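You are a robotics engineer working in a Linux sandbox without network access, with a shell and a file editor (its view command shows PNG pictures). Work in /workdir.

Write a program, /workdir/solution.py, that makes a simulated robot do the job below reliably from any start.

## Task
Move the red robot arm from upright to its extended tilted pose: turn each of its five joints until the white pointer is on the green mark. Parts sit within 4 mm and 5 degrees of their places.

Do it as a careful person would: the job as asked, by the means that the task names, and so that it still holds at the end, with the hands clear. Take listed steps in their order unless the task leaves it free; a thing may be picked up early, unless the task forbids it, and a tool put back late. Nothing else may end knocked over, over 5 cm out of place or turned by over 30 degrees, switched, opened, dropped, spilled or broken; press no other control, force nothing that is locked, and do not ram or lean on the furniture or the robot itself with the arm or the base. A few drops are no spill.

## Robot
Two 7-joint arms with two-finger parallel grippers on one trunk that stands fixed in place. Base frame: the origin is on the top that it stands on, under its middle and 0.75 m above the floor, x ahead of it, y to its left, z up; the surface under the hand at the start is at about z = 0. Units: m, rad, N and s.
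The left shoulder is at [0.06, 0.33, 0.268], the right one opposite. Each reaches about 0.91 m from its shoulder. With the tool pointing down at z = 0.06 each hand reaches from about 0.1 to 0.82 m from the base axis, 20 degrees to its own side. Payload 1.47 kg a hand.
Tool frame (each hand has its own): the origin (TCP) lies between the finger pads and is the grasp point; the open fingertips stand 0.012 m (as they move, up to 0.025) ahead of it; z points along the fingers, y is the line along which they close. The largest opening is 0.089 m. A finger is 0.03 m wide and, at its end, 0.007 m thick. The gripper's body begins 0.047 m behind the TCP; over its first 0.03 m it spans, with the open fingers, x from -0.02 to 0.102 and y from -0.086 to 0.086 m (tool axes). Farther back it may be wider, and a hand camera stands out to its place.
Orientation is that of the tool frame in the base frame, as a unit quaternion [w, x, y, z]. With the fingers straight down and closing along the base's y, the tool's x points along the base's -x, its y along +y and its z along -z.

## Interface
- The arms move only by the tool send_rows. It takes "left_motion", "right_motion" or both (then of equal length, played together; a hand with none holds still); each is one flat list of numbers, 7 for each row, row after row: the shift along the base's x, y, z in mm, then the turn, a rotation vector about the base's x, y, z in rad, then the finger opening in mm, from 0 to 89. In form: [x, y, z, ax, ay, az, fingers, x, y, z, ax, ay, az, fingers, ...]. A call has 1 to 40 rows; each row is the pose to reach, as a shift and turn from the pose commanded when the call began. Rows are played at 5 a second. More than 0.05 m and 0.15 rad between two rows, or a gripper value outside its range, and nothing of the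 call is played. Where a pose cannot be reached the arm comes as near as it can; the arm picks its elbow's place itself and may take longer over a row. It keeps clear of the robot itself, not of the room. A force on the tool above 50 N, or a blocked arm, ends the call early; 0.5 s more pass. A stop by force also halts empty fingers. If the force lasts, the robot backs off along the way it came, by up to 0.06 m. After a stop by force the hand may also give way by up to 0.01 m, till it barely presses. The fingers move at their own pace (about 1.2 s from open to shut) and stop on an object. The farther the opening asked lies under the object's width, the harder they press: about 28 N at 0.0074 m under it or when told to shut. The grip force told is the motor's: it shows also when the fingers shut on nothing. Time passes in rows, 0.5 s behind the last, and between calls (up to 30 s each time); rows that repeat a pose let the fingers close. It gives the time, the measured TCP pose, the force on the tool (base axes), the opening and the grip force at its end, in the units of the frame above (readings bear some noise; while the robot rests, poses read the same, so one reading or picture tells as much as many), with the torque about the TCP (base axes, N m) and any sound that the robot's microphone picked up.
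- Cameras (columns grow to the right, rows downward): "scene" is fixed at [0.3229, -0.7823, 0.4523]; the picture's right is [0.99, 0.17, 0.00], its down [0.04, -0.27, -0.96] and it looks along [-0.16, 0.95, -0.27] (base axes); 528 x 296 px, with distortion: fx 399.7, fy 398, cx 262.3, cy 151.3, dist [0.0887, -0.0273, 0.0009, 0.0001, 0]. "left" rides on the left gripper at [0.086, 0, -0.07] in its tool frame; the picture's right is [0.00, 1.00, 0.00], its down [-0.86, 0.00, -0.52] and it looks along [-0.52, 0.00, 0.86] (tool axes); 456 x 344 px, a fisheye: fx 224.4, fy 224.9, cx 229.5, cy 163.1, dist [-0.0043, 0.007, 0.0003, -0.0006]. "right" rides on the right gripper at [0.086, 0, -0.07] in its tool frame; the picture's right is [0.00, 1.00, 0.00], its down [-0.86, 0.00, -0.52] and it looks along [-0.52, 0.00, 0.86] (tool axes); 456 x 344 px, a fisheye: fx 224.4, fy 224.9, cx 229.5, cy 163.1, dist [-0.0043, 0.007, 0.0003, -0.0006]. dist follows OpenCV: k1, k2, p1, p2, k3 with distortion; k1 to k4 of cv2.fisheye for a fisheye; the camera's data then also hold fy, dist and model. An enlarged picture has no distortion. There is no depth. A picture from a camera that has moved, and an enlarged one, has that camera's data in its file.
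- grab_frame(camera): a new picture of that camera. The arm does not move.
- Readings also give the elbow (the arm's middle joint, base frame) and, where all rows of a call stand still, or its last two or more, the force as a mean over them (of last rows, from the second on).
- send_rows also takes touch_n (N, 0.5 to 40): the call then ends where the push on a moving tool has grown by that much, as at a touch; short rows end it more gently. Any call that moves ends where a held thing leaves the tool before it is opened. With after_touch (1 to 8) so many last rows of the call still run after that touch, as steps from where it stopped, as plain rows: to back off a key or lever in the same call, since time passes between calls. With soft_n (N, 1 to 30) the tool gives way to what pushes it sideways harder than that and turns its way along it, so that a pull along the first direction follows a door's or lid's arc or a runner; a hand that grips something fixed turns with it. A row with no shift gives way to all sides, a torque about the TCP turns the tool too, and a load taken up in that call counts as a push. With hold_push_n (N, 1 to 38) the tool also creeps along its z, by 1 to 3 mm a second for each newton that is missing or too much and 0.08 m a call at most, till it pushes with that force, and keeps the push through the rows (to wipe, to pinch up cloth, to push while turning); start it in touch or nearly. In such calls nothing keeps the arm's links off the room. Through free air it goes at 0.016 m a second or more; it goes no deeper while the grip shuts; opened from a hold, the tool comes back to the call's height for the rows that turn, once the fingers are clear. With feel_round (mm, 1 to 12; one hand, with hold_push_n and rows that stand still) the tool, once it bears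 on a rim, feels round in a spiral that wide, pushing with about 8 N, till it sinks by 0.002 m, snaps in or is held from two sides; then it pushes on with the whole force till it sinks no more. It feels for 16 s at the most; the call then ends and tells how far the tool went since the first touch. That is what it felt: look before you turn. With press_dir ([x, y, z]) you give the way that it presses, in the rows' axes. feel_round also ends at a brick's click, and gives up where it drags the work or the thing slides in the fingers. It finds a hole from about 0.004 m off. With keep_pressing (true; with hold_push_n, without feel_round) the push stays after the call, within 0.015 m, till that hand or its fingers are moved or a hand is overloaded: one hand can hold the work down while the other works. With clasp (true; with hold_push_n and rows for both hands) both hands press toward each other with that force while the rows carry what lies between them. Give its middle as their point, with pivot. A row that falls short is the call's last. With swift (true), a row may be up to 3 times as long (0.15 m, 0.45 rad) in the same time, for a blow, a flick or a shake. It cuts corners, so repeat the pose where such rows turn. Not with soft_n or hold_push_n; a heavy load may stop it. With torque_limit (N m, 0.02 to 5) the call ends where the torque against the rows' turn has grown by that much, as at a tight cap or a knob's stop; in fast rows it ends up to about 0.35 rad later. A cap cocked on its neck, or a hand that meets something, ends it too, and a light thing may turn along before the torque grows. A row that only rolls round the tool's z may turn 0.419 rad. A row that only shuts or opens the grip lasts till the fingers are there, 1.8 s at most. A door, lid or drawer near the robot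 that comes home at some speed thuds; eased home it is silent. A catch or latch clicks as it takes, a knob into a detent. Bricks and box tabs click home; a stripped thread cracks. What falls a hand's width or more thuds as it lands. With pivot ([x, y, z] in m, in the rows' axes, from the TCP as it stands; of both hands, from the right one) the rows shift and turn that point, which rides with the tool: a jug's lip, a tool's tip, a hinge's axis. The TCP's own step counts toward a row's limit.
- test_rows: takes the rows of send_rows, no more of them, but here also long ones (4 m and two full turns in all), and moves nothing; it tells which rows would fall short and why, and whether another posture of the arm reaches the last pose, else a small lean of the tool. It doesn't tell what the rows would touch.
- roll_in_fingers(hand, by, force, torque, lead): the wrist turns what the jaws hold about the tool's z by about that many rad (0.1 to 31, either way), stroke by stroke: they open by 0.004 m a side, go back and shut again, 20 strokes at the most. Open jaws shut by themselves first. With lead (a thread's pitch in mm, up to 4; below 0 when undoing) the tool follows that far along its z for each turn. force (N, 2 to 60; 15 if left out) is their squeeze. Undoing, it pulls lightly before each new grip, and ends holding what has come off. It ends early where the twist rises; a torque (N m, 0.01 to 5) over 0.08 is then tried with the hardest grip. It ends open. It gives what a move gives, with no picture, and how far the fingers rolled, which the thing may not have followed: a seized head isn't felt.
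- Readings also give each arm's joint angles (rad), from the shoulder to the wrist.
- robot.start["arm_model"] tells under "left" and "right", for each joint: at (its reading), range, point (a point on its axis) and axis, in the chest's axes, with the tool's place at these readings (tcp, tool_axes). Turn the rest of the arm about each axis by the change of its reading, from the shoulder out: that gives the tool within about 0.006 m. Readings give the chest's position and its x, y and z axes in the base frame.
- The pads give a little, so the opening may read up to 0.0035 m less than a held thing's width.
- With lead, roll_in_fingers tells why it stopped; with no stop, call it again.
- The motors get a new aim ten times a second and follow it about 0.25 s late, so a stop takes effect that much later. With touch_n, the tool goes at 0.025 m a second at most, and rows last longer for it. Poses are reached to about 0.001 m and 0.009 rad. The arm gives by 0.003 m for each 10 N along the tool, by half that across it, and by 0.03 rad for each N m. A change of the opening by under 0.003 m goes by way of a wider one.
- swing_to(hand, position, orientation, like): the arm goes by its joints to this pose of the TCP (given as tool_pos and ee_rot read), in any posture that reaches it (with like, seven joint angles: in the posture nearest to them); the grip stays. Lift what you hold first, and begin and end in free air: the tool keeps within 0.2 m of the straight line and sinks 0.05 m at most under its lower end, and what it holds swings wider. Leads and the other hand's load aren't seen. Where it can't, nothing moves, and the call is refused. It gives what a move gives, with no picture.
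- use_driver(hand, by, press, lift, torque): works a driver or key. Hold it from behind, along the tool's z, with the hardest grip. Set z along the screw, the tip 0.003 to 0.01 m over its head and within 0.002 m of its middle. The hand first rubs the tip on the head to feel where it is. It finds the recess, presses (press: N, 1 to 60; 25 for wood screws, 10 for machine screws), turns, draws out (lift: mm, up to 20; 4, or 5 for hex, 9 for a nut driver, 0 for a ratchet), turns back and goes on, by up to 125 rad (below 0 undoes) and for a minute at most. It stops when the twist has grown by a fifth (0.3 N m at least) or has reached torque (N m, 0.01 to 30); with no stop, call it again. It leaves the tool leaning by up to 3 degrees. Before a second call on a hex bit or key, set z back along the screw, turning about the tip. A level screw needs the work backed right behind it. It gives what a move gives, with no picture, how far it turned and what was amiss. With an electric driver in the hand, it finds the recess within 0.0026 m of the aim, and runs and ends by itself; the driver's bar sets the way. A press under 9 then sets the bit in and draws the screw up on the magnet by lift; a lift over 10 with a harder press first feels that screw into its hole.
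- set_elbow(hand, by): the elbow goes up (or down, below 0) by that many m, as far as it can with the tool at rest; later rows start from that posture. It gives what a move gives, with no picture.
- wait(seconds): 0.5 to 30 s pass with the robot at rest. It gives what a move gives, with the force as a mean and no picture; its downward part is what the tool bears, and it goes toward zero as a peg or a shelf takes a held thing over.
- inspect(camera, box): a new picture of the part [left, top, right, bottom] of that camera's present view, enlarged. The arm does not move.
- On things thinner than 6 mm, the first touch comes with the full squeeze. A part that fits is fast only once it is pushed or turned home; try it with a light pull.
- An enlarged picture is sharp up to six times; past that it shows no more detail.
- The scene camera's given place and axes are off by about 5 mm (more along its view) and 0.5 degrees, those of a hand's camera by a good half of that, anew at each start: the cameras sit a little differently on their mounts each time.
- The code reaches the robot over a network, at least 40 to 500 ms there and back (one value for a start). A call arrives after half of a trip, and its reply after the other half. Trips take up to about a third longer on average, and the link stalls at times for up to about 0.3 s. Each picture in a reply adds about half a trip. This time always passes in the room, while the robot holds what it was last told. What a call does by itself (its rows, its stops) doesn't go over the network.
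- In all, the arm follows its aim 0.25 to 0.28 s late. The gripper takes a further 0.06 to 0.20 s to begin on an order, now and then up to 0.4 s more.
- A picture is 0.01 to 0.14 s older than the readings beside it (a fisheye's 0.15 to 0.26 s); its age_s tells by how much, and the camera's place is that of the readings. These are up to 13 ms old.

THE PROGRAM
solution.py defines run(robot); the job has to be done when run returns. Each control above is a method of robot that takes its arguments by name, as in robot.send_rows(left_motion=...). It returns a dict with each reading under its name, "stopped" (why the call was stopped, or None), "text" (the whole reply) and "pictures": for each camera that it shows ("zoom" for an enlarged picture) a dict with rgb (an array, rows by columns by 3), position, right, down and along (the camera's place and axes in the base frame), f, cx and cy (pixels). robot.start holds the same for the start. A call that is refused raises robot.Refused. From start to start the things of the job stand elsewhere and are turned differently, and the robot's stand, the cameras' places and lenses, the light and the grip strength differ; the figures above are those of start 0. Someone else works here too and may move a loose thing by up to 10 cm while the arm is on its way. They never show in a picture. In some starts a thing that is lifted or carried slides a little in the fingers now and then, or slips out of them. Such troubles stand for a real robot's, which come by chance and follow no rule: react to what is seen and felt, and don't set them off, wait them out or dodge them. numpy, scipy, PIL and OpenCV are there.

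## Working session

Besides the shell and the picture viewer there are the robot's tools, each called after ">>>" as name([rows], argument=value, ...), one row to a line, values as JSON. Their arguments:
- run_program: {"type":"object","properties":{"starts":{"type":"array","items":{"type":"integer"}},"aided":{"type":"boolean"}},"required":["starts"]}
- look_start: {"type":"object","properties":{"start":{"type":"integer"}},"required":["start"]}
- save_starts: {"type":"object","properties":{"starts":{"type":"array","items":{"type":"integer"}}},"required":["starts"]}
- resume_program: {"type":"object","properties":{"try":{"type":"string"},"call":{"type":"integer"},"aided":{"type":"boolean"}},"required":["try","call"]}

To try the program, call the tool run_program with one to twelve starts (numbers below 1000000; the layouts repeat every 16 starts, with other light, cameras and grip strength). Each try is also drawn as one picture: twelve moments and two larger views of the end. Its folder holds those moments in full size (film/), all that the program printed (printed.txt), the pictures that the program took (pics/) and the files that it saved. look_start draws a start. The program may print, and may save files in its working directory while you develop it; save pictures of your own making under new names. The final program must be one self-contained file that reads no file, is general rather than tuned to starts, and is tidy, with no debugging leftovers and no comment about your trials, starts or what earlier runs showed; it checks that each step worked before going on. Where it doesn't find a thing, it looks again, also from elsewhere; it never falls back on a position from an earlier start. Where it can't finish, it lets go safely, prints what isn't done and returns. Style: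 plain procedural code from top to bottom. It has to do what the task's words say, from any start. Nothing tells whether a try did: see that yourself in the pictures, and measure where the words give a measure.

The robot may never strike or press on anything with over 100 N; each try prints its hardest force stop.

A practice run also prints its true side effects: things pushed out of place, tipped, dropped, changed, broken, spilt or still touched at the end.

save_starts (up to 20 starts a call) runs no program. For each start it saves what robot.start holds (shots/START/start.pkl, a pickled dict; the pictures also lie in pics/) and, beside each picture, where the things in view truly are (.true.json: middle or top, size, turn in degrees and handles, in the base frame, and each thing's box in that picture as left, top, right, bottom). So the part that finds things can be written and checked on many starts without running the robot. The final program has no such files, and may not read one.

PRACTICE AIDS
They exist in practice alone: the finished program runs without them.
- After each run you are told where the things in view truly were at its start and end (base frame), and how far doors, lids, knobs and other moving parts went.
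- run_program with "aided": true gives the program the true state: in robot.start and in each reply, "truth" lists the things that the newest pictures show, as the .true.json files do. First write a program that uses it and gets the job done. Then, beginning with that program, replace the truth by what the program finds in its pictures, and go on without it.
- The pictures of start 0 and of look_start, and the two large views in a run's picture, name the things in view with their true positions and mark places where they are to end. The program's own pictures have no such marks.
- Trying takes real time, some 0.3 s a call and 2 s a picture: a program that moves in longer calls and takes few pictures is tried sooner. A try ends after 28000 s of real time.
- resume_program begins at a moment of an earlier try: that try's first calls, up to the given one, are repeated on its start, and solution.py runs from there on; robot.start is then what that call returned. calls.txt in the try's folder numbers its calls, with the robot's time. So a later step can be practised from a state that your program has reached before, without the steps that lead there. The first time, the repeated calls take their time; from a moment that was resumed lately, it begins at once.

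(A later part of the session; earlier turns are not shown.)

>>> run_program(starts=[52,68,76,74,75,79,72,77], aided=true)

```text
start 52: the program ran to its end; ended at 413 s after 241 calls; force stops 0; side effects: none; picture: runs/021_start52/film.png
truly, at the start (base frame, m): robot arm middle [0.227, 0.045, 0.05], turned 10.0 degrees; forearm middle [0.208, -0.014, 0.268], turned to -0.4 degrees (shut -30.0, open 80.0); upper arm middle [0.221, 0.045, 0.209], turned to -0.8 degrees (shut -70.0, open 25.0); wrist middle [0.145, -0.066, 0.265], turned to -0.2 degrees (shut -90.0, open 60.0); monitor middle [0.624, 0.027, 0.347], turned to 0.0 degrees (shut -12.0, open 12.0); monitor power button middle [0.602, -0.203, 0.213], slid to -0.0 (shut 0.0, open 0.002); gripper middle [0.117, -0.105, 0.263], turned to -0.0 degrees (shut -30.0, open 150.0); arm turret middle [0.21, 0.056, 0.119], turned to 45.7 degrees (shut -100.0, open 100.0); ctrl key middle [0.471, 0.171, 0.03], slid to -0.0 (shut 0.0, open 0.004); system key middle [0.472, -0.044, 0.03], slid to -0.0 (shut 0.0, open 0.004); menu key middle [0.472, -0.068, 0.03], slid to -0.0 (shut 0.0, open 0.004); right alt key middle [0.472, -0.02, 0.03], slid to -0.0 (shut 0.0, open 0.004); function key middle [0.471, 0.147, 0.03], slid to -0.0 (shut 0.0, open 0.004); shift key middle [0.49, 0.161, 0.032], slid to -0.0 (shut 0.0, open 0.004); right ctrl key middle [0.472, -0.091, 0.03], slid to -0.0 (shut 0.0, open 0.004); slash key middle [0.491, -0.041, 0.032], slid to -0.0 (shut 0.0, open 0.004)
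truly, at the end (base frame, m): robot arm middle [0.238, 0.033, 0.05], turned 19.0 degrees; upper door latch middle [0.429, -0.365, 0.184], turned to 0.0 degrees (shut 0.0, open 90.0); forearm middle [0.117, -0.029, 0.257], turned to 50.7 degrees (shut -30.0, open 80.0)
truly, parts that move: forearm turns from -30 (shut) to 80 (open) degrees: -0.4 at the start, -1.1 to 50.8 on the way, 50.7 at the end; upper arm turns from -70 (shut) to 25 (open) degrees: -0.8 at the start, -35.4 to -0.8 on the way, -35.4 at the end; wrist turns from -90 (shut) to 60 (open) degrees: -0.2 at the start, -55.1 to 1 on the way, -55.1 at the end; monitor turns from -12 (shut) to 12 (open) degrees: 0 at the start, 0 to 0 on the way, 0 at the end; monitor power button slides from 0 (shut) to 2 (open) mm: -0 at the start, -0 to -0 on the way, -0 at the end; gripper turns from -30 (shut) to 150 (open) degrees: -0 at the start, -0 to 92.1 on the way, 92.1 at the end; arm turret turns from -100 (shut) to 100 (open) degrees: 45.7 at the start, -0.6 to 45.7 on the way, -0.2 at the end; ctrl key slides from 0 (shut) to 4 (open) mm: -0 at the start, -0 to -0 on the way, -0 at the end
PUSH right [ 21.4 -50.7  21. ] [0. 1. 0.] 0.028 total [ 10.9 -12.6] 8.6 room 26
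ORDER 4 4 3 2 1 room 26
ORDER 3 2 1 room 26
ORDER 1 2 room 26
cpu 68 wall 492
['LOOK True b [239.5  32.5  14.9] tilt [-0.  -1.6] yaw 198.6 q [ -0.4 -35.5  51.  -54.9  91.7] marks [  0.  -35.   49.5 -54.5  91. ] [2 2 2 2 2] sd [0.4 0.3 0.3 0.5 1.6]']

start 68: the program ran to its end; ended at 351 s after 194 calls; force stops 0; side effects: none; picture: runs/021_start68/film.png
truly, at the start (base frame, m): robot arm middle [0.227, 0.045, 0.05], turned 10.0 degrees; monitor middle [0.624, 0.027, 0.347], turned to 0.0 degrees (shut -12.0, open 12.0); upper arm middle [0.221, 0.045, 0.209], turned to -0.8 degrees (shut -70.0, open 25.0); forearm middle [0.208, -0.014, 0.268], turned to -0.4 degrees (shut -30.0, open 80.0); small screen middle [0.693, 0.014, 0.085], turned -90.0 degrees; backspace key middle [0.548, -0.084, 0.036], slid to -0.0 (shut 0.0, open 0.004); equals key middle [0.548, -0.055, 0.036], slid to -0.0 (shut 0.0, open 0.004); close bracket key middle [0.529, -0.065, 0.034], slid to -0.0 (shut 0.0, open 0.004); backslash key middle [0.529, -0.089, 0.035], slid to -0.0 (shut 0.0, open 0.004); f eleven key middle [0.573, -0.074, 0.038], slid to -0.0 (shut 0.0, open 0.004); f ten key middle [0.573, -0.055, 0.038], slid to -0.0 (shut 0.0, open 0.004); f twelve key middle [0.573, -0.093, 0.038], slid to -0.0 (shut 0.0, open 0.004); open bracket key middle [0.529, -0.046, 0.034], slid to -0.0 (shut 0.0, open 0.004); minus key middle [0.548, -0.036, 0.036], slid to -0.0 (shut 0.0, open 0.004); enter key middle [0.51, -0.082, 0.033], slid to -0.0 (shut 0.0, open 0.004); insert key middle [0.548, -0.117, 0.036], slid to -0.0 (shut 0.0, open 0.004)
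truly, at the end (base frame, m): robot arm middle [0.238, 0.033, 0.05], turned 18.0 degrees; upper door latch middle [0.429, -0.365, 0.184], turned to 0.0 degrees (shut 0.0, open 90.0); forearm middle [0.118, -0.032, 0.256], turned to 49.9 degrees (shut -30.0, open 80.0)
truly, parts that move: monitor turns from -12 (shut) to 12 (open) degrees: 0 at the start, 0 to 0 on the way, 0 at the end; upper arm turns from -70 (shut) to 25 (open) degrees: -0.8 at the start, -35.4 to -0.8 on the way, -35.4 at the end; forearm turns from -30 (shut) to 80 (open) degrees: -0.4 at the start, -2 to 50 on the way, 49.9 at the end; backspace key slides from 0 (shut) to 4 (open) mm: -0 at the start, -0 to -0 on the way, -0 at the end; equals key slides from 0 (shut) to 4 (open) mm: -0 at the start, -0 to -0 on the way, -0 at the end; close bracket key slides from 0 (shut) to 4 (open) mm: -0 at the start, -0 to -0 on the way, -0 at the end; backslash key slides from 0 (shut) to 4 (open) mm: -0 at the start, -0 to -0 on the way, -0 at the end; f eleven key slides from 0 (shut) to 4 (open) mm: -0 at the start, -0 to -0 on the way, -0 at the end
PUSH right [ 21.4 -50.7  21. ] [0. 1. 0.] 0.028 total [ 10.7 -13.2] 8.3 room 26
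ORDER 4 4 3 2 1 room 26
cpu 47 wall 405
['LOOK True b [239.1  31.2  16.2] tilt [-0.  -1.7] yaw 198.4 q [  1.3 -35.3  49.9 -54.4  90.5] marks [  0. -35.  50. -55.  90.] [2 2 2 2 2] sd [0.4 0.2 0.2 0.4 1.3]']

start 76: the program ran to its end; ended at 347 s after 211 calls; force stops 0; side effects: none; picture: runs/021_start76/film.png
truly, at the start (base frame, m): robot arm middle [0.161, -0.013, 0.05], turned 71.0 degrees; gripper middle [0.225, -0.178, 0.271], turned to -0.0 degrees (shut -30.0, open 150.0); wrist middle [0.205, -0.134, 0.271], turned to -0.2 degrees (shut -90.0, open 60.0); forearm middle [0.191, -0.054, 0.271], turned to -0.3 degrees (shut -30.0, open 80.0); monitor middle [0.574, -0.023, 0.347], turned to 0.0 degrees (shut -12.0, open 12.0); upper arm middle [0.149, -0.014, 0.208], turned to -0.5 degrees (shut -70.0, open 25.0); ctrl key middle [0.421, 0.121, 0.03], slid to -0.0 (shut 0.0, open 0.004); function key middle [0.421, 0.097, 0.03], slid to -0.0 (shut 0.0, open 0.004); shift key middle [0.44, 0.111, 0.032], slid to -0.0 (shut 0.0, open 0.004); alt key middle [0.421, 0.073, 0.03], slid to -0.0 (shut 0.0, open 0.004); caps lock key middle [0.459, 0.116, 0.033], slid to -0.0 (shut 0.0, open 0.004); letter z key middle [0.44, 0.08, 0.032], slid to -0.0 (shut 0.0, open 0.004); letter a key middle [0.459, 0.09, 0.033], slid to -0.0 (shut 0.0, open 0.004); letter x key middle [0.44, 0.061, 0.032], slid to -0.0 (shut 0.0, open 0.004); tab key middle [0.478, 0.118, 0.035], slid to -0.0 (shut 0.0, open 0.004); letter s key middle [0.459, 0.071, 0.033], slid to -0.0 (shut 0.0, open 0.004)
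truly, at the end (base frame, m): robot arm middle [0.158, 0.007, 0.05], turned 69.0 degrees; upper door latch middle [0.379, -0.415, 0.184], turned to 0.0 degrees (shut 0.0, open 90.0); wrist middle [0.069, -0.179, 0.264], turned to -55.0 degrees (shut -90.0, open 60.0); gripper middle [0.056, -0.214, 0.233], turned to 90.7 degrees (shut -30.0, open 150.0); forearm middle [0.116, -0.12, 0.259], turned to 50.2 degrees (shut -30.0, open 80.0); monitor power button middle [0.552, -0.252, 0.213], slid to -0.0 (shut 0.0, open 0.002)
truly, parts that move: gripper turns from -30 (shut) to 150 (open) degrees: -0 at the start, -0.1 to 90.9 on the way, 90.7 at the end; wrist turns from -90 (shut) to 60 (open) degrees: -0.2 at the start, -55 to -0.2 on the way, -55 at the end; forearm turns from -30 (shut) to 80 (open) degrees: -0.3 at the start, -1 to 50.2 on the way, 50.2 at the end; monitor turns from -12 (shut) to 12 (open) degrees: 0 at the start, 0 to 0 on the way, 0 at the end; upper arm turns from -70 (shut) to 25 (open) degrees: -0.5 at the start, -34.2 to -0.5 on the way, -34.2 at the end; ctrl key slides from 0 (shut) to 4 (open) mm: -0 at the start, -0 to -0 on the way, -0 at the end; function key slides from 0 (shut) to 4 (open) mm: -0 at the start, -0 to -0 on the way, -0 at the end; shift key slides from 0 (shut) to 4 (open) mm: -0 at the start, -0 to -0 on the way, -0 at the end
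PUSH left [54.6  6.8 21. ] [-0.9 -0.5  0. ] 0.028 total [-2.3 21. ] -2.3 room 9
ORDER 4 4 3 1 2 room 9
cpu 56 wall 401
['LOOK True b [161.6   8.1  15.4] tilt [ 0.4 -4.7] yaw 248.5 q [ -0.2 -34.1  50.1 -54.7  91.8] marks [  0.  -34.   49.5 -54.5  90.5] [2 2 2 2 2] sd [0.3 0.3 0.3 0.8 1.5]']

start 74: the program ran to its end; ended at 314 s after 182 calls; force stops 0; side effects: none; picture: runs/021_start74/film.png
truly, at the start (base frame, m): robot arm middle [0.211, -0.02, 0.051], turned 32.0 degrees; forearm middle [0.221, -0.079, 0.271], turned to -0.4 degrees (shut -30.0, open 80.0); wrist middle [0.183, -0.15, 0.27], turned to -0.1 degrees (shut -90.0, open 60.0); gripper middle [0.171, -0.198, 0.27], turned to -0.0 degrees (shut -30.0, open 150.0); upper arm middle [0.21, -0.02, 0.21], turned to -0.0 degrees (shut -70.0, open 25.0); monitor middle [0.624, -0.073, 0.347], turned to 0.0 degrees (shut -12.0, open 12.0); monitor power button middle [0.602, -0.303, 0.213], slid to -0.0 (shut 0.0, open 0.002); arm turret middle [0.193, -0.016, 0.121], turned to 45.0 degrees (shut -100.0, open 100.0); ctrl key middle [0.471, 0.071, 0.03], slid to -0.0 (shut 0.0, open 0.004); upper door latch middle [0.429, -0.465, 0.184], turned to 0.0 degrees (shut 0.0, open 90.0); function key middle [0.471, 0.047, 0.03], slid to -0.0 (shut 0.0, open 0.004); shift key middle [0.49, 0.061, 0.032], slid to -0.0 (shut 0.0, open 0.004); caps lock key middle [0.509, 0.066, 0.033], slid to -0.0 (shut 0.0, open 0.004); alt key middle [0.471, 0.023, 0.03], slid to -0.0 (shut 0.0, open 0.004); letter z key middle [0.49, 0.03, 0.032], slid to -0.0 (shut 0.0, open 0.004); letter a key middle [0.509, 0.04, 0.033], slid to -0.0 (shut 0.0, open 0.004)
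truly, at the end (base frame, m): robot arm middle [0.211, -0.02, 0.051], turned 32.0 degrees; upper door latch middle [0.429, -0.465, 0.184], turned to 0.0 degrees (shut 0.0, open 90.0); forearm middle [0.116, -0.105, 0.263], turned to 49.1 degrees (shut -30.0, open 80.0); wrist middle [0.042, -0.125, 0.272], turned to -54.1 degrees (shut -90.0, open 60.0); gripper middle [0.009, -0.144, 0.242], turned to 91.5 degrees (shut -30.0, open 150.0); monitor power button middle [0.602, -0.303, 0.213], slid to -0.0 (shut 0.0, open 0.002); upper arm middle [0.178, -0.039, 0.198], turned to -33.9 degrees (shut -70.0, open 25.0)
truly, parts that move: forearm turns from -30 (shut) to 80 (open) degrees: -0.4 at the start, -1.1 to 49.1 on the way, 49.1 at the end; wrist turns from -90 (shut) to 60 (open) degrees: -0.1 at the start, -54.1 to -0.1 on the way, -54.1 at the end; gripper turns from -30 (shut) to 150 (open) degrees: -0 at the start, -0 to 91.8 on the way, 91.5 at the end; upper arm turns from -70 (shut) to 25 (open) degrees: -0 at the start, -33.9 to 0.3 on the way, -33.9 at the end; monitor turns from -12 (shut) to 12 (open) degrees: 0 at the start, 0 to 0 on the way, 0 at the end; monitor power button slides from 0 (shut) to 2 (open) mm: -0 at the start, -0 to -0 on the way, -0 at the end; arm turret turns from -100 (shut) to 100 (open) degrees: 45 at the start, -0.7 to 45.2 on the way, -0.7 at the end; ctrl key slides from 0 (shut) to 4 (open) mm: -0 at the start, -0 to -0 on the way, -0 at the end
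ORDER 4 4 0 3 1 2 room 76
cpu 50 wall 377
['LOOK True b [211.9 -19.8  17.4] tilt [ 0.1 -0.1] yaw 212.0 q [ -0.6 -33.9  49.2 -53.5  92.3] marks [  0.  -35.   49.5 -54.   90.5] [2 2 2 2 2] sd [0.5 0.2 0.2 0.7 1.6]']

start 75: the program ran to its end; ended at 290 s after 182 calls; force stops 0; side effects: none; picture: runs/021_start75/film.png
truly, at the start (base frame, m): robot arm middle [0.193, -0.012, 0.05], turned -131.0 degrees; wrist middle [0.18, 0.12, 0.27], turned to -0.1 degrees (shut -90.0, open 60.0); gripper middle [0.178, 0.168, 0.27], turned to 0.0 degrees (shut -30.0, open 150.0); monitor middle [0.574, 0.077, 0.347], turned to 0.0 degrees (shut -12.0, open 12.0); upper door latch middle [0.379, -0.315, 0.184], turned to 0.0 degrees (shut 0.0, open 90.0); forearm middle [0.164, 0.04, 0.27], turned to -0.2 degrees (shut -30.0, open 80.0); monitor power button middle [0.552, -0.152, 0.213], slid to -0.0 (shut 0.0, open 0.002); upper arm middle [0.193, -0.013, 0.209], turned to -0.2 degrees (shut -70.0, open 25.0); arm turret middle [0.211, -0.011, 0.12], turned to 45.0 degrees (shut -100.0, open 100.0); computer side door middle [0.512, -0.322, 0.106], turned to 0.0 degrees (shut 0.0, open 50.0); alt key middle [0.421, 0.173, 0.03], slid to -0.0 (shut 0.0, open 0.004); space key middle [0.421, 0.101, 0.031], slid to -0.0 (shut 0.0, open 0.004); letter c key middle [0.44, 0.142, 0.032], slid to -0.0 (shut 0.0, open 0.004); letter x key middle [0.44, 0.161, 0.032], slid to -0.0 (shut 0.0, open 0.004); letter v key middle [0.44, 0.123, 0.032], slid to -0.0 (shut 0.0, open 0.004); function key middle [0.421, 0.197, 0.03], slid to -0.0 (shut 0.0, open 0.004)
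truly, at the end (base frame, m): robot arm middle [0.193, -0.012, 0.05], turned -131.0 degrees; wrist middle [0.318, 0.139, 0.274], turned to -54.8 degrees (shut -90.0, open 60.0); gripper middle [0.343, 0.168, 0.244], turned to 90.1 degrees (shut -30.0, open 150.0); forearm middle [0.255, 0.098, 0.264], turned to 49.8 degrees (shut -30.0, open 80.0); lamp arm middle [0.642, -0.246, 0.517], turned to 0.0 degrees (shut -10.0, open 30.0)
truly, parts that move: wrist turns from -90 (shut) to 60 (open) degrees: -0.1 at the start, -54.8 to 0.5 on the way, -54.8 at the end; gripper turns from -30 (shut) to 150 (open) degrees: 0 at the start, -0.4 to 90.4 on the way, 90.1 at the end; monitor turns from -12 (shut) to 12 (open) degrees: 0 at the start, 0 to 0 on the way, 0 at the end; upper door latch turns from 0 (shut) to 90 (open) degrees: 0 at the start, 0 to 0 on the way, 0 at the end; forearm turns from -30 (shut) to 80 (open) degrees: -0.2 at the start, -0.8 to 49.8 on the way, 49.8 at the end; monitor power button slides from 0 (shut) to 2 (open) mm: -0 at the start, -0 to -0 on the way, -0 at the end; upper arm turns from -70 (shut) to 25 (open) degrees: -0.2 at the start, -34.2 to -0.1 on the way, -34.2 at the end; arm turret turns from -100 (shut) to 100 (open) degrees: 45 at the start, 0.4 to 45.3 on the way, 0.8 at the end
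ORDER 4 4 0 3 1 2 room 182
cpu 50 wall 331
['LOOK True b [192.6 -11.8  16.8] tilt [ 0.7 -0.6] yaw 49.3 q [  0.6 -34.3  49.8 -54.6  91.3] marks [  0.  -35.   50.  -55.   90.5] [2 2 2 2 2] sd [0.4 0.2 0.2 0.5 1.3]']

start 79: the program ran to its end; ended at 332 s after 210 calls; force stops 0; side effects: none; picture: runs/021_start79/film.png
truly, at the start (base frame, m): robot arm middle [0.217, -0.058, 0.051], turned 30.0 degrees; gripper middle [0.171, -0.234, 0.27], turned to -0.0 degrees (shut -30.0, open 150.0); wrist middle [0.184, -0.187, 0.27], turned to -0.1 degrees (shut -90.0, open 60.0); forearm middle [0.225, -0.117, 0.271], turned to -0.4 degrees (shut -30.0, open 80.0); upper arm middle [0.216, -0.057, 0.21], turned to -0.0 degrees (shut -70.0, open 25.0); monitor middle [0.624, -0.173, 0.347], turned to 0.0 degrees (shut -12.0, open 12.0); upper door latch middle [0.429, -0.565, 0.184], turned to 0.0 degrees (shut 0.0, open 90.0); right ctrl key middle [0.472, -0.291, 0.03], slid to -0.0 (shut 0.0, open 0.004); menu key middle [0.472, -0.268, 0.03], slid to -0.0 (shut 0.0, open 0.004); left arrow key middle [0.472, -0.318, 0.03], slid to -0.0 (shut 0.0, open 0.004); system key middle [0.472, -0.244, 0.03], slid to -0.0 (shut 0.0, open 0.004); down arrow key middle [0.472, -0.337, 0.03], slid to -0.0 (shut 0.0, open 0.004); right shift key middle [0.491, -0.277, 0.032], slid to -0.0 (shut 0.0, open 0.004); right arrow key middle [0.472, -0.356, 0.03], slid to -0.0 (shut 0.0, open 0.004); right alt key middle [0.472, -0.22, 0.03], slid to -0.0 (shut 0.0, open 0.004); arm turret middle [0.198, -0.053, 0.121], turned to 45.0 degrees (shut -100.0, open 100.0)
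truly, at the end (base frame, m): robot arm middle [0.217, -0.058, 0.051], turned 30.0 degrees; forearm middle [0.121, -0.142, 0.262], turned to 47.6 degrees (shut -30.0, open 80.0); wrist middle [0.047, -0.161, 0.269], turned to -54.0 degrees (shut -90.0, open 60.0); upper door latch middle [0.429, -0.565, 0.184], turned to 0.0 degrees (shut 0.0, open 90.0); gripper middle [0.015, -0.18, 0.238], turned to 91.4 degrees (shut -30.0, open 150.0); upper arm middle [0.183, -0.077, 0.198], turned to -33.6 degrees (shut -70.0, open 25.0); monitor power button middle [0.602, -0.403, 0.213], slid to -0.0 (shut 0.0, open 0.002); monitor middle [0.624, -0.173, 0.347], turned to 0.0 degrees (shut -12.0, open 12.0)
truly, parts that move: gripper turns from -30 (shut) to 150 (open) degrees: -0 at the start, -0.3 to 91.5 on the way, 91.4 at the end; wrist turns from -90 (shut) to 60 (open) degrees: -0.1 at the start, -54 to 1 on the way, -54 at the end; forearm turns from -30 (shut) to 80 (open) degrees: -0.4 at the start, -1.1 to 51.2 on the way, 47.6 at the end; upper arm turns from -70 (shut) to 25 (open) degrees: -0 at the start, -34.2 to 0.1 on the way, -33.6 at the end; monitor turns from -12 (shut) to 12 (open) degrees: 0 at the start, 0 to 0 on the way, 0 at the end; upper door latch turns from 0 (shut) to 90 (open) degrees: 0 at the start, 0 to 0 on the way, 0 at the end; right ctrl key slides from 0 (shut) to 4 (open) mm: -0 at the start, -0 to -0 on the way, -0 at the end; menu key slides from 0 (shut) to 4 (open) mm: -0 at the start, -0 to -0 on the way, -0 at the end
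ORDER 4 4 0 3 1 2 room 46
ORDER 2 room 47
cpu 57 wall 378
['LOOK True b [217.1 -56.6  16.5] tilt [-0. -0.] yaw 210.4 q [  0.8 -33.7  47.7 -53.9  91.4] marks [  0.  -35.   49.5 -55.   90.5] [2 2 2 2 2] sd [0.4 0.2 0.2 0.4 1.3]']

start 72: the program ran to its end; ended at 350 s after 220 calls; force stops 0; side effects: none; picture: runs/021_start72/film.png
truly, at the start (base frame, m): robot arm middle [0.2, 0.053, 0.05], turned 113.0 degrees; wrist middle [0.317, 0.004, 0.272], turned to -0.2 degrees (shut -90.0, open 60.0); gripper middle [0.362, -0.015, 0.272], turned to -0.0 degrees (shut -30.0, open 150.0); forearm middle [0.252, 0.053, 0.271], turned to -0.4 degrees (shut -30.0, open 80.0); upper arm middle [0.194, 0.051, 0.209], turned to -0.9 degrees (shut -70.0, open 25.0); arm turret middle [0.19, 0.035, 0.12], turned to 45.2 degrees (shut -100.0, open 100.0); monitor middle [0.624, 0.027, 0.347], turned to 0.0 degrees (shut -12.0, open 12.0); ctrl key middle [0.471, 0.171, 0.03], slid to -0.0 (shut 0.0, open 0.004); shift key middle [0.49, 0.161, 0.032], slid to -0.0 (shut 0.0, open 0.004); function key middle [0.471, 0.147, 0.03], slid to -0.0 (shut 0.0, open 0.004); caps lock key middle [0.509, 0.166, 0.033], slid to -0.0 (shut 0.0, open 0.004); alt key middle [0.471, 0.123, 0.03], slid to -0.0 (shut 0.0, open 0.004); tab key middle [0.528, 0.168, 0.035], slid to -0.0 (shut 0.0, open 0.004); letter z key middle [0.49, 0.13, 0.032], slid to -0.0 (shut 0.0, open 0.004); phone middle [0.359, 0.359, 0.004], turned -81.0 degrees; letter a key middle [0.509, 0.14, 0.033], slid to -0.0 (shut 0.0, open 0.004)
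truly, at the end (base frame, m): robot arm middle [0.199, 0.053, 0.05], turned 114.0 degrees; gripper middle [0.286, -0.163, 0.246], turned to 91.2 degrees (shut -30.0, open 150.0); wrist middle [0.271, -0.128, 0.276], turned to -55.1 degrees (shut -90.0, open 60.0); upper door latch middle [0.429, -0.365, 0.184], turned to 0.0 degrees (shut 0.0, open 90.0); forearm middle [0.262, -0.053, 0.266], turned to 49.9 degrees (shut -30.0, open 80.0)
truly, parts that move: wrist turns from -90 (shut) to 60 (open) degrees: -0.2 at the start, -55.1 to -0.2 on the way, -55.1 at the end; gripper turns from -30 (shut) to 150 (open) degrees: -0 at the start, -0 to 91.6 on the way, 91.2 at the end; forearm turns from -30 (shut) to 80 (open) degrees: -0.4 at the start, -1.4 to 49.9 on the way, 49.9 at the end; upper arm turns from -70 (shut) to 25 (open) degrees: -0.9 at the start, -34.4 to -0.1 on the way, -33.7 at the end; arm turret turns from -100 (shut) to 100 (open) degrees: 45.2 at the start, -0.3 to 45.7 on the way, 0.2 at the end; monitor turns from -12 (shut) to 12 (open) degrees: 0 at the start, 0 to 0 on the way, 0 at the end; ctrl key slides from 0 (shut) to 4 (open) mm: -0 at the start, -0 to -0 on the way, -0 at the end; shift key slides from 0 (shut) to 4 (open) mm: -0 at the start, -0 to -0 on the way, -0 at the end
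ORDER 4 4 0 3 3 1 2 room 169
cpu 65 wall 393
['LOOK True b [201.3  52.9  15.5] tilt [ 0.2 -2.4] yaw 293.3 q [  0.3 -33.8  49.8 -54.7  90.3] marks [  0. -35.  50. -55.  90.] [2 2 2 2 2] sd [0.4 0.3 0.4 0.6 1.1]']

start 77: the program ran to its end; ended at 385 s after 222 calls; force stops 0; side effects: none; picture: runs/021_start77/film.png
truly, at the start (base frame, m): robot arm middle [0.307, 0.021, 0.051], turned 77.0 degrees; gripper middle [0.404, -0.133, 0.27], turned to -0.0 degrees (shut -30.0, open 150.0); wrist middle [0.379, -0.091, 0.27], turned to -0.1 degrees (shut -90.0, open 60.0); forearm middle [0.356, -0.013, 0.271], turned to -0.4 degrees (shut -30.0, open 80.0); upper arm middle [0.306, 0.021, 0.21], turned to -0.0 degrees (shut -70.0, open 25.0); monitor middle [0.624, -0.073, 0.347], turned to 0.0 degrees (shut -12.0, open 12.0); arm turret middle [0.291, 0.011, 0.121], turned to 45.0 degrees (shut -100.0, open 100.0); system key middle [0.472, -0.144, 0.03], slid to -0.0 (shut 0.0, open 0.004); right alt key middle [0.472, -0.12, 0.03], slid to -0.0 (shut 0.0, open 0.004); menu key middle [0.472, -0.168, 0.03], slid to -0.0 (shut 0.0, open 0.004); right ctrl key middle [0.472, -0.191, 0.03], slid to -0.0 (shut 0.0, open 0.004); slash key middle [0.491, -0.141, 0.032], slid to -0.0 (shut 0.0, open 0.004); dot key middle [0.491, -0.122, 0.032], slid to -0.0 (shut 0.0, open 0.004); right shift key middle [0.491, -0.177, 0.032], slid to -0.0 (shut 0.0, open 0.004); comma key middle [0.491, -0.103, 0.032], slid to -0.0 (shut 0.0, open 0.004); left arrow key middle [0.472, -0.218, 0.03], slid to -0.0 (shut 0.0, open 0.004)
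truly, at the end (base frame, m): robot arm middle [0.307, 0.021, 0.051], turned 77.0 degrees; gripper middle [0.253, -0.208, 0.24], turned to 91.3 degrees (shut -30.0, open 150.0); wrist middle [0.263, -0.173, 0.271], turned to -55.5 degrees (shut -90.0, open 60.0); upper door latch middle [0.429, -0.465, 0.184], turned to 0.0 degrees (shut 0.0, open 90.0); forearm middle [0.301, -0.107, 0.263], turned to 48.7 degrees (shut -30.0, open 80.0); monitor power button middle [0.602, -0.303, 0.213], slid to -0.0 (shut 0.0, open 0.002)
truly, parts that move: gripper turns from -30 (shut) to 150 (open) degrees: -0 at the start, -0.1 to 91.5 on the way, 91.3 at the end; wrist turns from -90 (shut) to 60 (open) degrees: -0.1 at the start, -55.5 to 0.5 on the way, -55.5 at the end; forearm turns from -30 (shut) to 80 (open) degrees: -0.4 at the start, -2.1 to 48.7 on the way, 48.7 at the end; upper arm turns from -70 (shut) to 25 (open) degrees: -0 at the start, -34.9 to 0.7 on the way, -33.8 at the end; monitor turns from -12 (shut) to 12 (open) degrees: 0 at the start, 0 to 0 on the way, 0 at the end; arm turret turns from -100 (shut) to 100 (open) degrees: 45 at the start, -0.7 to 45.2 on the way, -0.5 at the end; system key slides from 0 (shut) to 4 (open) mm: -0 at the start, -0 to -0 on the way, -0 at the end; right alt key slides from 0 (shut) to 4 (open) mm: -0 at the start, -0 to -0 on the way, -0 at the end
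ORDER 4 4 0 3 1 2 room 150
ORDER 3 1 2 room 151
cpu 64 wall 448
['LOOK True b [306.2  21.7  16.6] tilt [ 0.1 -0.1] yaw 257.4 q [ -0.5 -33.9  49.  -55.3  92.3] marks [  0.  -35.   50.  -54.5  90.5] [2 2 2 2 2] sd [0.4 0.4 0.5 0.7 0.9]']
```

```bash
cd /workdir && wc w/main.py && sed -n 1,330p w/main.py
```

```text
 1291  8421 64458 w/main.py
"""Turn the five joints of the small red arm until each white pointer is on its green mark.

The red arm is tracked by fitting a solid model of it to the edges in the pictures, and the marks
are read off its dials. Each joint is turned by gripping the link behind it and moving the hand
round that joint's axis; a look after each turn tells whether it needs more. Where the finished
pose would run into our own mast or columns, the red arm's base is first slid a little aside.
"""
import itertools

import cv2
import numpy as np
from scipy.ndimage import minimum_filter1d
from scipy.spatial import ConvexHull
from scipy.spatial.transform import Rotation

HANDS = ('left', 'right')
JOINT_NAMES = ('turret', 'shoulder', 'elbow', 'wrist', 'claw roll')
BASE, TURRET, UPPER, FORE, WRIST, CLAW = range(6)
NONE, RED, DARK, GREY, LIGHT, WHITE = range(6)

# The estimate x: the base's position, tilt and yaw, the five joints, and each camera's mounting error.
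JOINTS, CAMERAS, SIZE = slice(6, 11), {'scene': 11, 'left': 17, 'right': 23}, 29
UPRIGHT = np.radians([45, 0, 0, 0, 0])
JOINT_AXES = np.array([(0, 0, 1), (0, -1, 0), (0, -1, 0), (0, -1, 0), (-1, 0, 0)])
JOINT_SHIFTS = np.array([(0, 0, 0), (0, 0, .125), (0, 0, .13), (.12, 0, 0), (.044, 0, 0)])

# Each dial: its scale, a strip of it under the pointer, and half the width of a mark in degrees.
SCALES = [np.radians(np.arange(low, high + 1))
          for low, high in ((-100, 100), (-70, 25), (-30, 80), (-90, 60), (-30, 150))]
STRIPS = np.array([[(0, r, .0703) for r in (.046, .049, .052)], [(-r, -.0119, 0) for r in (.031, .034, .0365)],
                   [(0, .0133, r) for r in (.026, .029, .0315)], [(0, .0136, r) for r in (.0235, .0255, .0272)],
                   [(u, 0, .0172) for u in (-.009, -.006, -.003)]])
MARK_HALVES = (6, 6, 6, 8, 8)
MEMORY = 8  # the most weight that earlier looks at a dial keep against a new one

AIM, ACCEPT = np.radians(2), np.radians(3.3)  # errors worth another turn, and errors that must not remain
GIVE = np.radians([.6, 1.1, 2.4, .6, 0])  # how far each joint lags behind the hand that turns it
HOVER = .06  # how far back from a grip the hand stops to look
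ROOM = .008  # the least gap between the finished pose and our own mast and columns
PARK = np.array([1.1, -1.15, -.5, 1.9, -.3, 2.1, 2.2])  # an arm raised out of the way, its camera facing the work


class GiveUp(Exception):
    pass


# ---------------------------------------------------------------- geometry

def changed(array, index, value):
    array = array.copy()
    array[index] = value
    return array


def rot(vector):
    return Rotation.from_rotvec(vector).as_matrix()


def frame(turn=(0, 0, 0), shift=(0, 0, 0)):
    pose = np.eye(4)
    pose[:3, :3], pose[:3, 3] = rot(turn), shift
    return pose


def carry(pose, points):
    return points @ np.swapaxes(pose[..., :3, :3], -1, -2) + pose[..., None, :3, 3]


def backed(pose, distance):
    return pose @ frame(shift=(0, 0, -distance))


def moved_to(pose, place):
    return changed(pose, (slice(3), 3), place)


def straightened(pose):
    """The pose turned by the shortest way so that its z points straight down."""
    axis = np.cross(pose[:3, 2], (0, 0, -1))
    turn = axis / (np.linalg.norm(axis) + 1e-9) * np.arccos(np.clip(-pose[2, 2], -1, 1))
    return moved_to(frame(turn) @ pose, pose[:3, 3])


def difference(a, b):
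    """The shift and the rotation vector that take pose a to pose b."""
    turn = Rotation.from_matrix(b[..., :3, :3] @ np.swapaxes(a[..., :3, :3], -1, -2)).as_rotvec()
    return b[..., :3, 3] - a[..., :3, 3], turn


# ---------------------------------------------------------------- the red arm

def prism(link, colour, axis, low, high, circles):
    """The hull of some circles (a, b, radius), drawn out along an axis of its link; all in mm."""
    angles = np.radians(np.arange(0, 360, 10))
    dots = np.concatenate([np.c_[a + r * np.cos(angles), b + r * np.sin(angles)] if r else [[a, b]]
                           for a, b, r in circles]) / 1000
    outline = dots[ConvexHull(dots).vertices]
    plane, axis = np.delete(np.eye(3), axis, 0), np.eye(3)[axis]
    sides = np.roll(outline, -1, 0) - outline
    lengths = np.linalg.norm(sides, axis=1)
    sides /= lengths[:, None]
    normals = np.c_[sides[:, 1], -sides[:, 0]]
    return dict(link=link, colour=colour, axis=axis, ends=(high / 1000, low / 1000), outline=outline @ plane,
                sides=sides @ plane, lengths=lengths, solid=high - low > 1.5 and colour != WHITE,
                normals=np.r_[normals @ plane, [axis, -axis]],
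                offsets=np.r_[(normals * outline).sum(1), high / 1000, -low / 1000])


def box(a0, a1, b0, b1, r=0):
    return [(a, b, r) for a in (a0 + r, a1 - r) for b in (b0 + r, b1 - r)]


PARTS = [
    prism(BASE, GREY, 2, 0, 11, box(-85, 85, -75, 75, 18)),
    prism(BASE, GREY, 2, 11, 66, [(0, 0, 55)]),
    prism(BASE, DARK, 2, 66, 70, [(0, 0, 56)]),
    prism(TURRET, RED, 2, 70, 82, [(0, 0, 39.6)]),
    prism(TURRET, RED, 1, -33, -15, [(0, 125, 25.4), (-25.4, 82, 0), (25.4, 82, 0)]),
    prism(TURRET, LIGHT, 1, -57, -33, box(-17, 17, 108, 142, 3)),
    prism(TURRET, DARK, 1, -14.6, -12.2, [(0, 125, 38.8)]),
    prism(UPPER, RED, 1, -11, 11, [(0, 0, 24.3), (0, 130, 21.2)]),
    prism(UPPER, DARK, 1, 11, 11.3, [(0, 39, 13.5), (0, 80.5, 13.5)]),
    prism(UPPER, LIGHT, 1, -29, -11, box(-13.7, 13.7, 116.3, 143.7, 3)),
    prism(UPPER, DARK, 1, 11.3, 13, [(0, 130, 33.8)]),
    prism(FORE, RED, 1, 14.5, 32.3, [(0, 0, 19.7), (120, 0, 15.6)]),
    prism(FORE, DARK, 1, 32.3, 32.6, [(36.3, 0, 9.7), (74.6, 0, 9.7)]),
    prism(WRIST, DARK, 1, 11, 13.3, [(0, 0, 28.6)]),
    prism(WRIST, RED, 1, -11, 11, [(0, 0, 15.7)]),
    prism(WRIST, RED, 1, -11, 11, box(0, 32, -13.5, 13.5)),
    prism(WRIST, RED, 0, 32, 44, [(0, 0, 17)]),
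    prism(CLAW, DARK, 0, 0, 10, [(0, 0, 17)]),
    prism(CLAW, DARK, 0, 10, 28, box(-22, 22, -10.3, 10.3, 2)),
    prism(CLAW, LIGHT, 0, 28, 56, box(9, 16, -6, 6)),
    prism(CLAW, LIGHT, 0, 28, 56, box(-16, -9, -6, 6)),
    prism(TURRET, WHITE, 2, 82, 83, [(-4.1, 26, 0), (4.1, 26, 0), (0, 45.4, 0)]),
    prism(TURRET, WHITE, 2, 71, 82, box(-1.2, 1.2, 39.6, 45.4)),
    prism(UPPER, WHITE, 1, 11, 12, [(-12, -4.1, 0), (-12, 4.1, 0), (-30.2, 0, 0)]),
    prism(UPPER, WHITE, 1, -11, 11, box(-30.2, -24.3, -1.2, 1.2)),
    prism(FORE, WHITE, 1, 32.3, 33.3, [(-4.1, 8, 0), (4.1, 8, 0), (0, 26.4, 0)]),
    prism(FORE, WHITE, 1, 14.5, 32.3, box(-1.2, 1.2, 19.7, 26.4)),
    prism(FORE, WHITE, 1, 32.3, 33.3, [(115.9, 6, 0), (124.1, 6, 0), (120, 22.1, 0)]),
    prism(FORE, WHITE, 1, 14.5, 32.3, box(118.8, 121.2, 15.6, 22.1)),
    prism(CLAW, WHITE, 2, 10.3, 10.7, box(11, 27, -1.5, 1.5)),
    prism(CLAW, WHITE, 2, 16.5, 17.5, [(0, 0, 0), (10, -4, 0), (10, 4, 0)]),
]
SOLIDS = [part for part in PARTS if part['solid']]

# Balls (link, centre, radius) that cover the links that sweep through the room.
RED_BALLS = [(UPPER, (0, 0, .13), .035), (FORE, (.045, .023, 0), .022), (FORE, (.085, .023, 0), .022),
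             (FORE, (.12, .023, 0), .022), (WRIST, (0, .005, 0), .029), (WRIST, (.035, 0, 0), .02),
             (CLAW, (.005, 0, 0), .018), (CLAW, (.02, .012, 0), .014), (CLAW, (.02, -.012, 0), .014),
             (CLAW, (.036, .012, 0), .008), (CLAW, (.036, -.012, 0), .008),
             (CLAW, (.05, .012, 0), .008), (CLAW, (.05, -.012, 0), .008)]


def link_frames(x):
    """Frames of the base and the five links: x ahead, y out of the dials, z up."""
    frames = [frame((x[3], x[4], 0), x[:3]) @ frame((0, 0, x[5]))]
    for angle, axis, shift in zip(x[JOINTS], JOINT_AXES, JOINT_SHIFTS):
        frames.append(frames[-1] @ frame(axis * angle, shift))
    return np.array(frames)


def dial_points(x, joint, angles):
    """Where a dial's strip for each of these angles lies. The wrist carries its dial, the others their pointers."""
    turns = -angles if joint + 1 == WRIST else angles - x[6 + joint]
    local = STRIPS[joint] @ np.swapaxes(rot(turns[:, None] * JOINT_AXES[joint]), 1, 2)
    return carry(link_frames(x)[joint + 1], local)


def placed(frames, links, spots):
    return np.einsum('nij,nj->ni', frames[links, :3, :3], spots) + frames[links, :3, 3]


def cast(frames, eye, points):
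    """Where the rays from the eye first meet the model (1 is at the points), and the colour there."""
    rays = points - eye
    depth, colour = np.full(len(rays), np.inf), np.full(len(rays), NONE)
    for part in PARTS:
        pose = frames[part['link']]
        normals = part['normals'] @ pose[:3, :3].T
        rate = rays @ normals.T + 1e-12
        t = (part['offsets'] - normals @ (eye - pose[:3, 3])) / rate
        enter, leave = np.where(rate < 0, t, 0).max(1), np.where(rate > 0, t, np.inf).min(1)
        hit = (enter < leave) & (enter < depth)
        depth[hit], colour[hit] = enter[hit], part['colour']
    return depth, colour


def distance_to_red(frames, points):
    nearest = np.full(points.shape[:-1], .2)
    for part in SOLIDS:
        pose = frames[part['link']]
        local = (points - pose[:3, 3]) @ pose[:3, :3]
        near = np.linalg.norm(local - part['outline'].mean(0), axis=-1) < .25
        sides = local[near] @ part['normals'].T - part['offsets']
        wall, cap = sides[:, :-2].max(1), sides[:, -2:].max(1)
        gap = np.hypot(np.maximum(wall, 0), np.maximum(cap, 0)) + np.minimum(np.maximum(wall, cap), 0)
        nearest[near] = np.minimum(nearest[near], gap)
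    return nearest


# ---------------------------------------------------------------- our own arms

def arm_model(start, hand):
    model = start['arm_model'][hand]
    chest, axes = np.array(start['chest position']), np.array(start['chest axes']).T
    tool = np.eye(4)
    tool[:3] = np.c_[axes @ np.array(model['tool_axes']).T, axes @ model['tcp'] + chest]
    axis = np.array(model['axis']) @ axes.T
    limits = np.array(model['range']) + [.1, -.1]
    limits[3], limits[5] = (.5, 2.95), (.3, 2.8)
    return dict(at=np.array(model['at']), limits=limits, point=np.array(model['point']) @ axes.T + chest,
                axis=axis / np.linalg.norm(axis, axis=1)[:, None], tool=tool, inward=-1 if hand == 'left' else 1)


def chain(arm, postures):
    """For each posture: the joints' points, their axes and the tool pose."""
    pose, points, axes = np.tile(np.eye(4), (len(postures), 1, 1)), [], []
    for k in range(7):
        points.append(pose[:, :3, :3] @ arm['point'][k] + pose[:, :3, 3])
        axes.append(pose[:, :3, :3] @ arm['axis'][k])
        step = np.tile(np.eye(4), (len(postures), 1, 1))
        step[:, :3, :3] = rot((postures[:, k:k + 1] - arm['at'][k]) * arm['axis'][k])
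        step[:, :3, 3] = arm['point'][k] - step[:, :3, :3] @ arm['point'][k]
        pose = pose @ step
    return np.stack(points, 1), np.stack(axes, 1), pose @ arm['tool']


def solve(arm, goals, postures, rounds):
    """Postures near the given ones that reach the goals, and which of them do."""
    for _ in range(rounds):
        points, axes, tool = chain(arm, postures)
        shift, turn = difference(tool, goals)
        miss = np.c_[shift, .3 * turn]
        slope = np.concatenate([np.cross(axes, tool[:, None, :3, 3] - points), .3 * axes], 2)
        push = np.linalg.solve(np.swapaxes(slope, 1, 2) @ slope + 1e-4 * np.eye(6), miss[..., None])
        step = (slope @ push)[..., 0]
        postures = np.clip(postures + step / np.maximum(1, abs(step).max(1, keepdims=True) / .4), *arm['limits'].T)
    return postures, np.linalg.norm(miss, axis=1) < .002


def glide(arm, start, poses):
    """The postures that an arm passes as its tool is led through the poses; it stops where one is out of reach."""
    way = [start]
    for pose in poses:
        posture, reached = solve(arm, pose[None], way[-1][None], 4)
        if not reached[0]:
            break
        way.append(posture[0])
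    return np.array(way[1:]).reshape(-1, 7)


def tool_balls(opening):
    """Balls (x, y, z, radius, margin) that cover the gripper, in the tool frame."""
    tip, balls = .025 - .013 * (opening / .089) ** 2, []
    for side in (-1, 1):
        y = side * opening / 2
        balls += [(x, y + side * .004, z, .004, .002) for x in (-.011, 0, .011) for z in (tip - .004, tip - .016)]
        balls += [(x, y + side * .007, tip - z, .007, .002) for x in (-.008, .008) for z in (.028, .04)]
        balls += [(0, y + side * .018, tip - .056, .015, .003), (0, side * .058, -.068, .02, .003)]
        balls += [(0, side * y, -.068, .022, .003) for y in (.012, .036)]
        balls += [(0, side * .026, z, .036, .005) for z in (-.095, -.125)]
    return np.array(balls + [(.086, 0, -.072, .02, .008), (.058, 0, -.098, .012, .008), (-.046, 0, -.115, .026, .008),
                             (0, 0, -.165, .043, .012), (0, 0, -.21, .043, .012), (0, 0, -.255, .048, .012)])


def arm_balls(arm, postures, opening):
    """Centres, radii and margins of the balls that cover an arm: column and shoulder, then the links, then the hand."""
    points, axes, tool = chain(arm, postures)
    shoulder, elbow, wrist = points[:, 1], points[:, 3], points[:, 4]
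    housing = shoulder + arm['inward'] * .052 * axes[:, 1]
    outward = -arm['inward'] * axes[:, 3]
    links = [(shoulder * [1, 1, z], .052, .005) for z in (.4, .68)] + [(shoulder, .052, .005), (housing, .055, .005)]
    links += [((shoulder + housing) / 2 - [0, 0, .02], .064, .005), (housing + .4 * (housing - shoulder), .056, .002)]
    links += [(housing + (points[:, 2] - shoulder) * .3, .06, .015)]
    links += [(shoulder + (points[:, 2] - shoulder) * t, .06, .015) for t in (.45, .7)]
    links += [(elbow, .075, .015), (elbow + .06 * outward, .06, .015)]
    links += [(elbow + (wrist - elbow) * t, r, .015) for t, r in ((.25, .085), (.45, .07), (.65, .06), (.85, .06))]
    links += [(wrist, .062, .012)]
    hand = tool_balls(opening)
    centres = np.concatenate([np.stack([c for c, _, _ in links], 1), carry(tool, hand[:, :3])], 1)
    return centres, np.r_[[r for _, r, _ in links], hand[:, 3]], np.r_[[m for _, _, m in links], hand[:, 4]]


def distance_to_box(points, low, high):
    return np.linalg.norm(points - np.clip(points, low, high), axis=-1)


def distance_to_mast(points):
    foot, lean = np.array([-.005, 0, .11]), np.array([-.24, 0, .971])
    along = np.clip((points - foot) @ lean, 0, 1)
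    pole = np.linalg.norm(points - foot - along[..., None] * lean, axis=-1) - .017
    return np.minimum(pole, distance_to_box(points, (-.075, -.042, 0), (.065, .042, .115)))


def distance_to_room(points, x):
    """Distance to our mast, to the zones of screens, lamp, computer and keyboard, and to what may lie on the desk."""
    zones = (((.55, -2, 0), (2, 2, 2)), ((.34, -2, .665), (2, 2, 2)),
             ((.37, -2, 0), (2, -.255, .21)), ((.37, -2, 0), (2, 2, .08)))
    desk = points[..., 2] - .08 * (np.linalg.norm(points[..., :2] - x[:2], axis=-1) > .2)
    return np.min([desk, distance_to_mast(points)] + [distance_to_box(points, *zone) for zone in zones], axis=0)


def distance_to_balls(points, centres, radii):
    return (np.linalg.norm(points[..., None, :] - centres[..., None, :, :], axis=-1) - radii).min(-1)


def parked_balls(job, hand):
    centres, radii, _ = arm_balls(job['arms'][hand], job['parked'].get(hand, PARK)[None], .089)
    return centres[0], radii


def gaps(job, hand, postures, opening, x):
    """For each posture, the room beyond the margins: from the hand and the links to the red arm, and to all else."""
    centres, radii, margins = arm_balls(job['arms'][hand], postures, opening)
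    red = distance_to_red(link_frames(x), centres) - radii - margins
    moving, radii = centres[:, 7:], radii[7:]
    idle = distance_to_balls(moving, *parked_balls(job, other_hand(hand))) - .02
    room = np.minimum(distance_to_room(moving, x), idle) - radii - .008
    own = distance_to_balls(moving[:, 8:], centres[:, :9], np.full(9, .06)) - radii[8:] - .01
    return np.c_[red[:, 16:].min(1), red[:, 7:16].min(1), np.c_[red[:, :7], room, own].min(1)]


def clearance(job, hand, postures, opening, x):
    return (gaps(job, hand, postures, opening, x) * [3, 1, 1]).min(1)


def roomy(arm, postures):
    """Which postures hold the tool well away from the arm's own column."""
```

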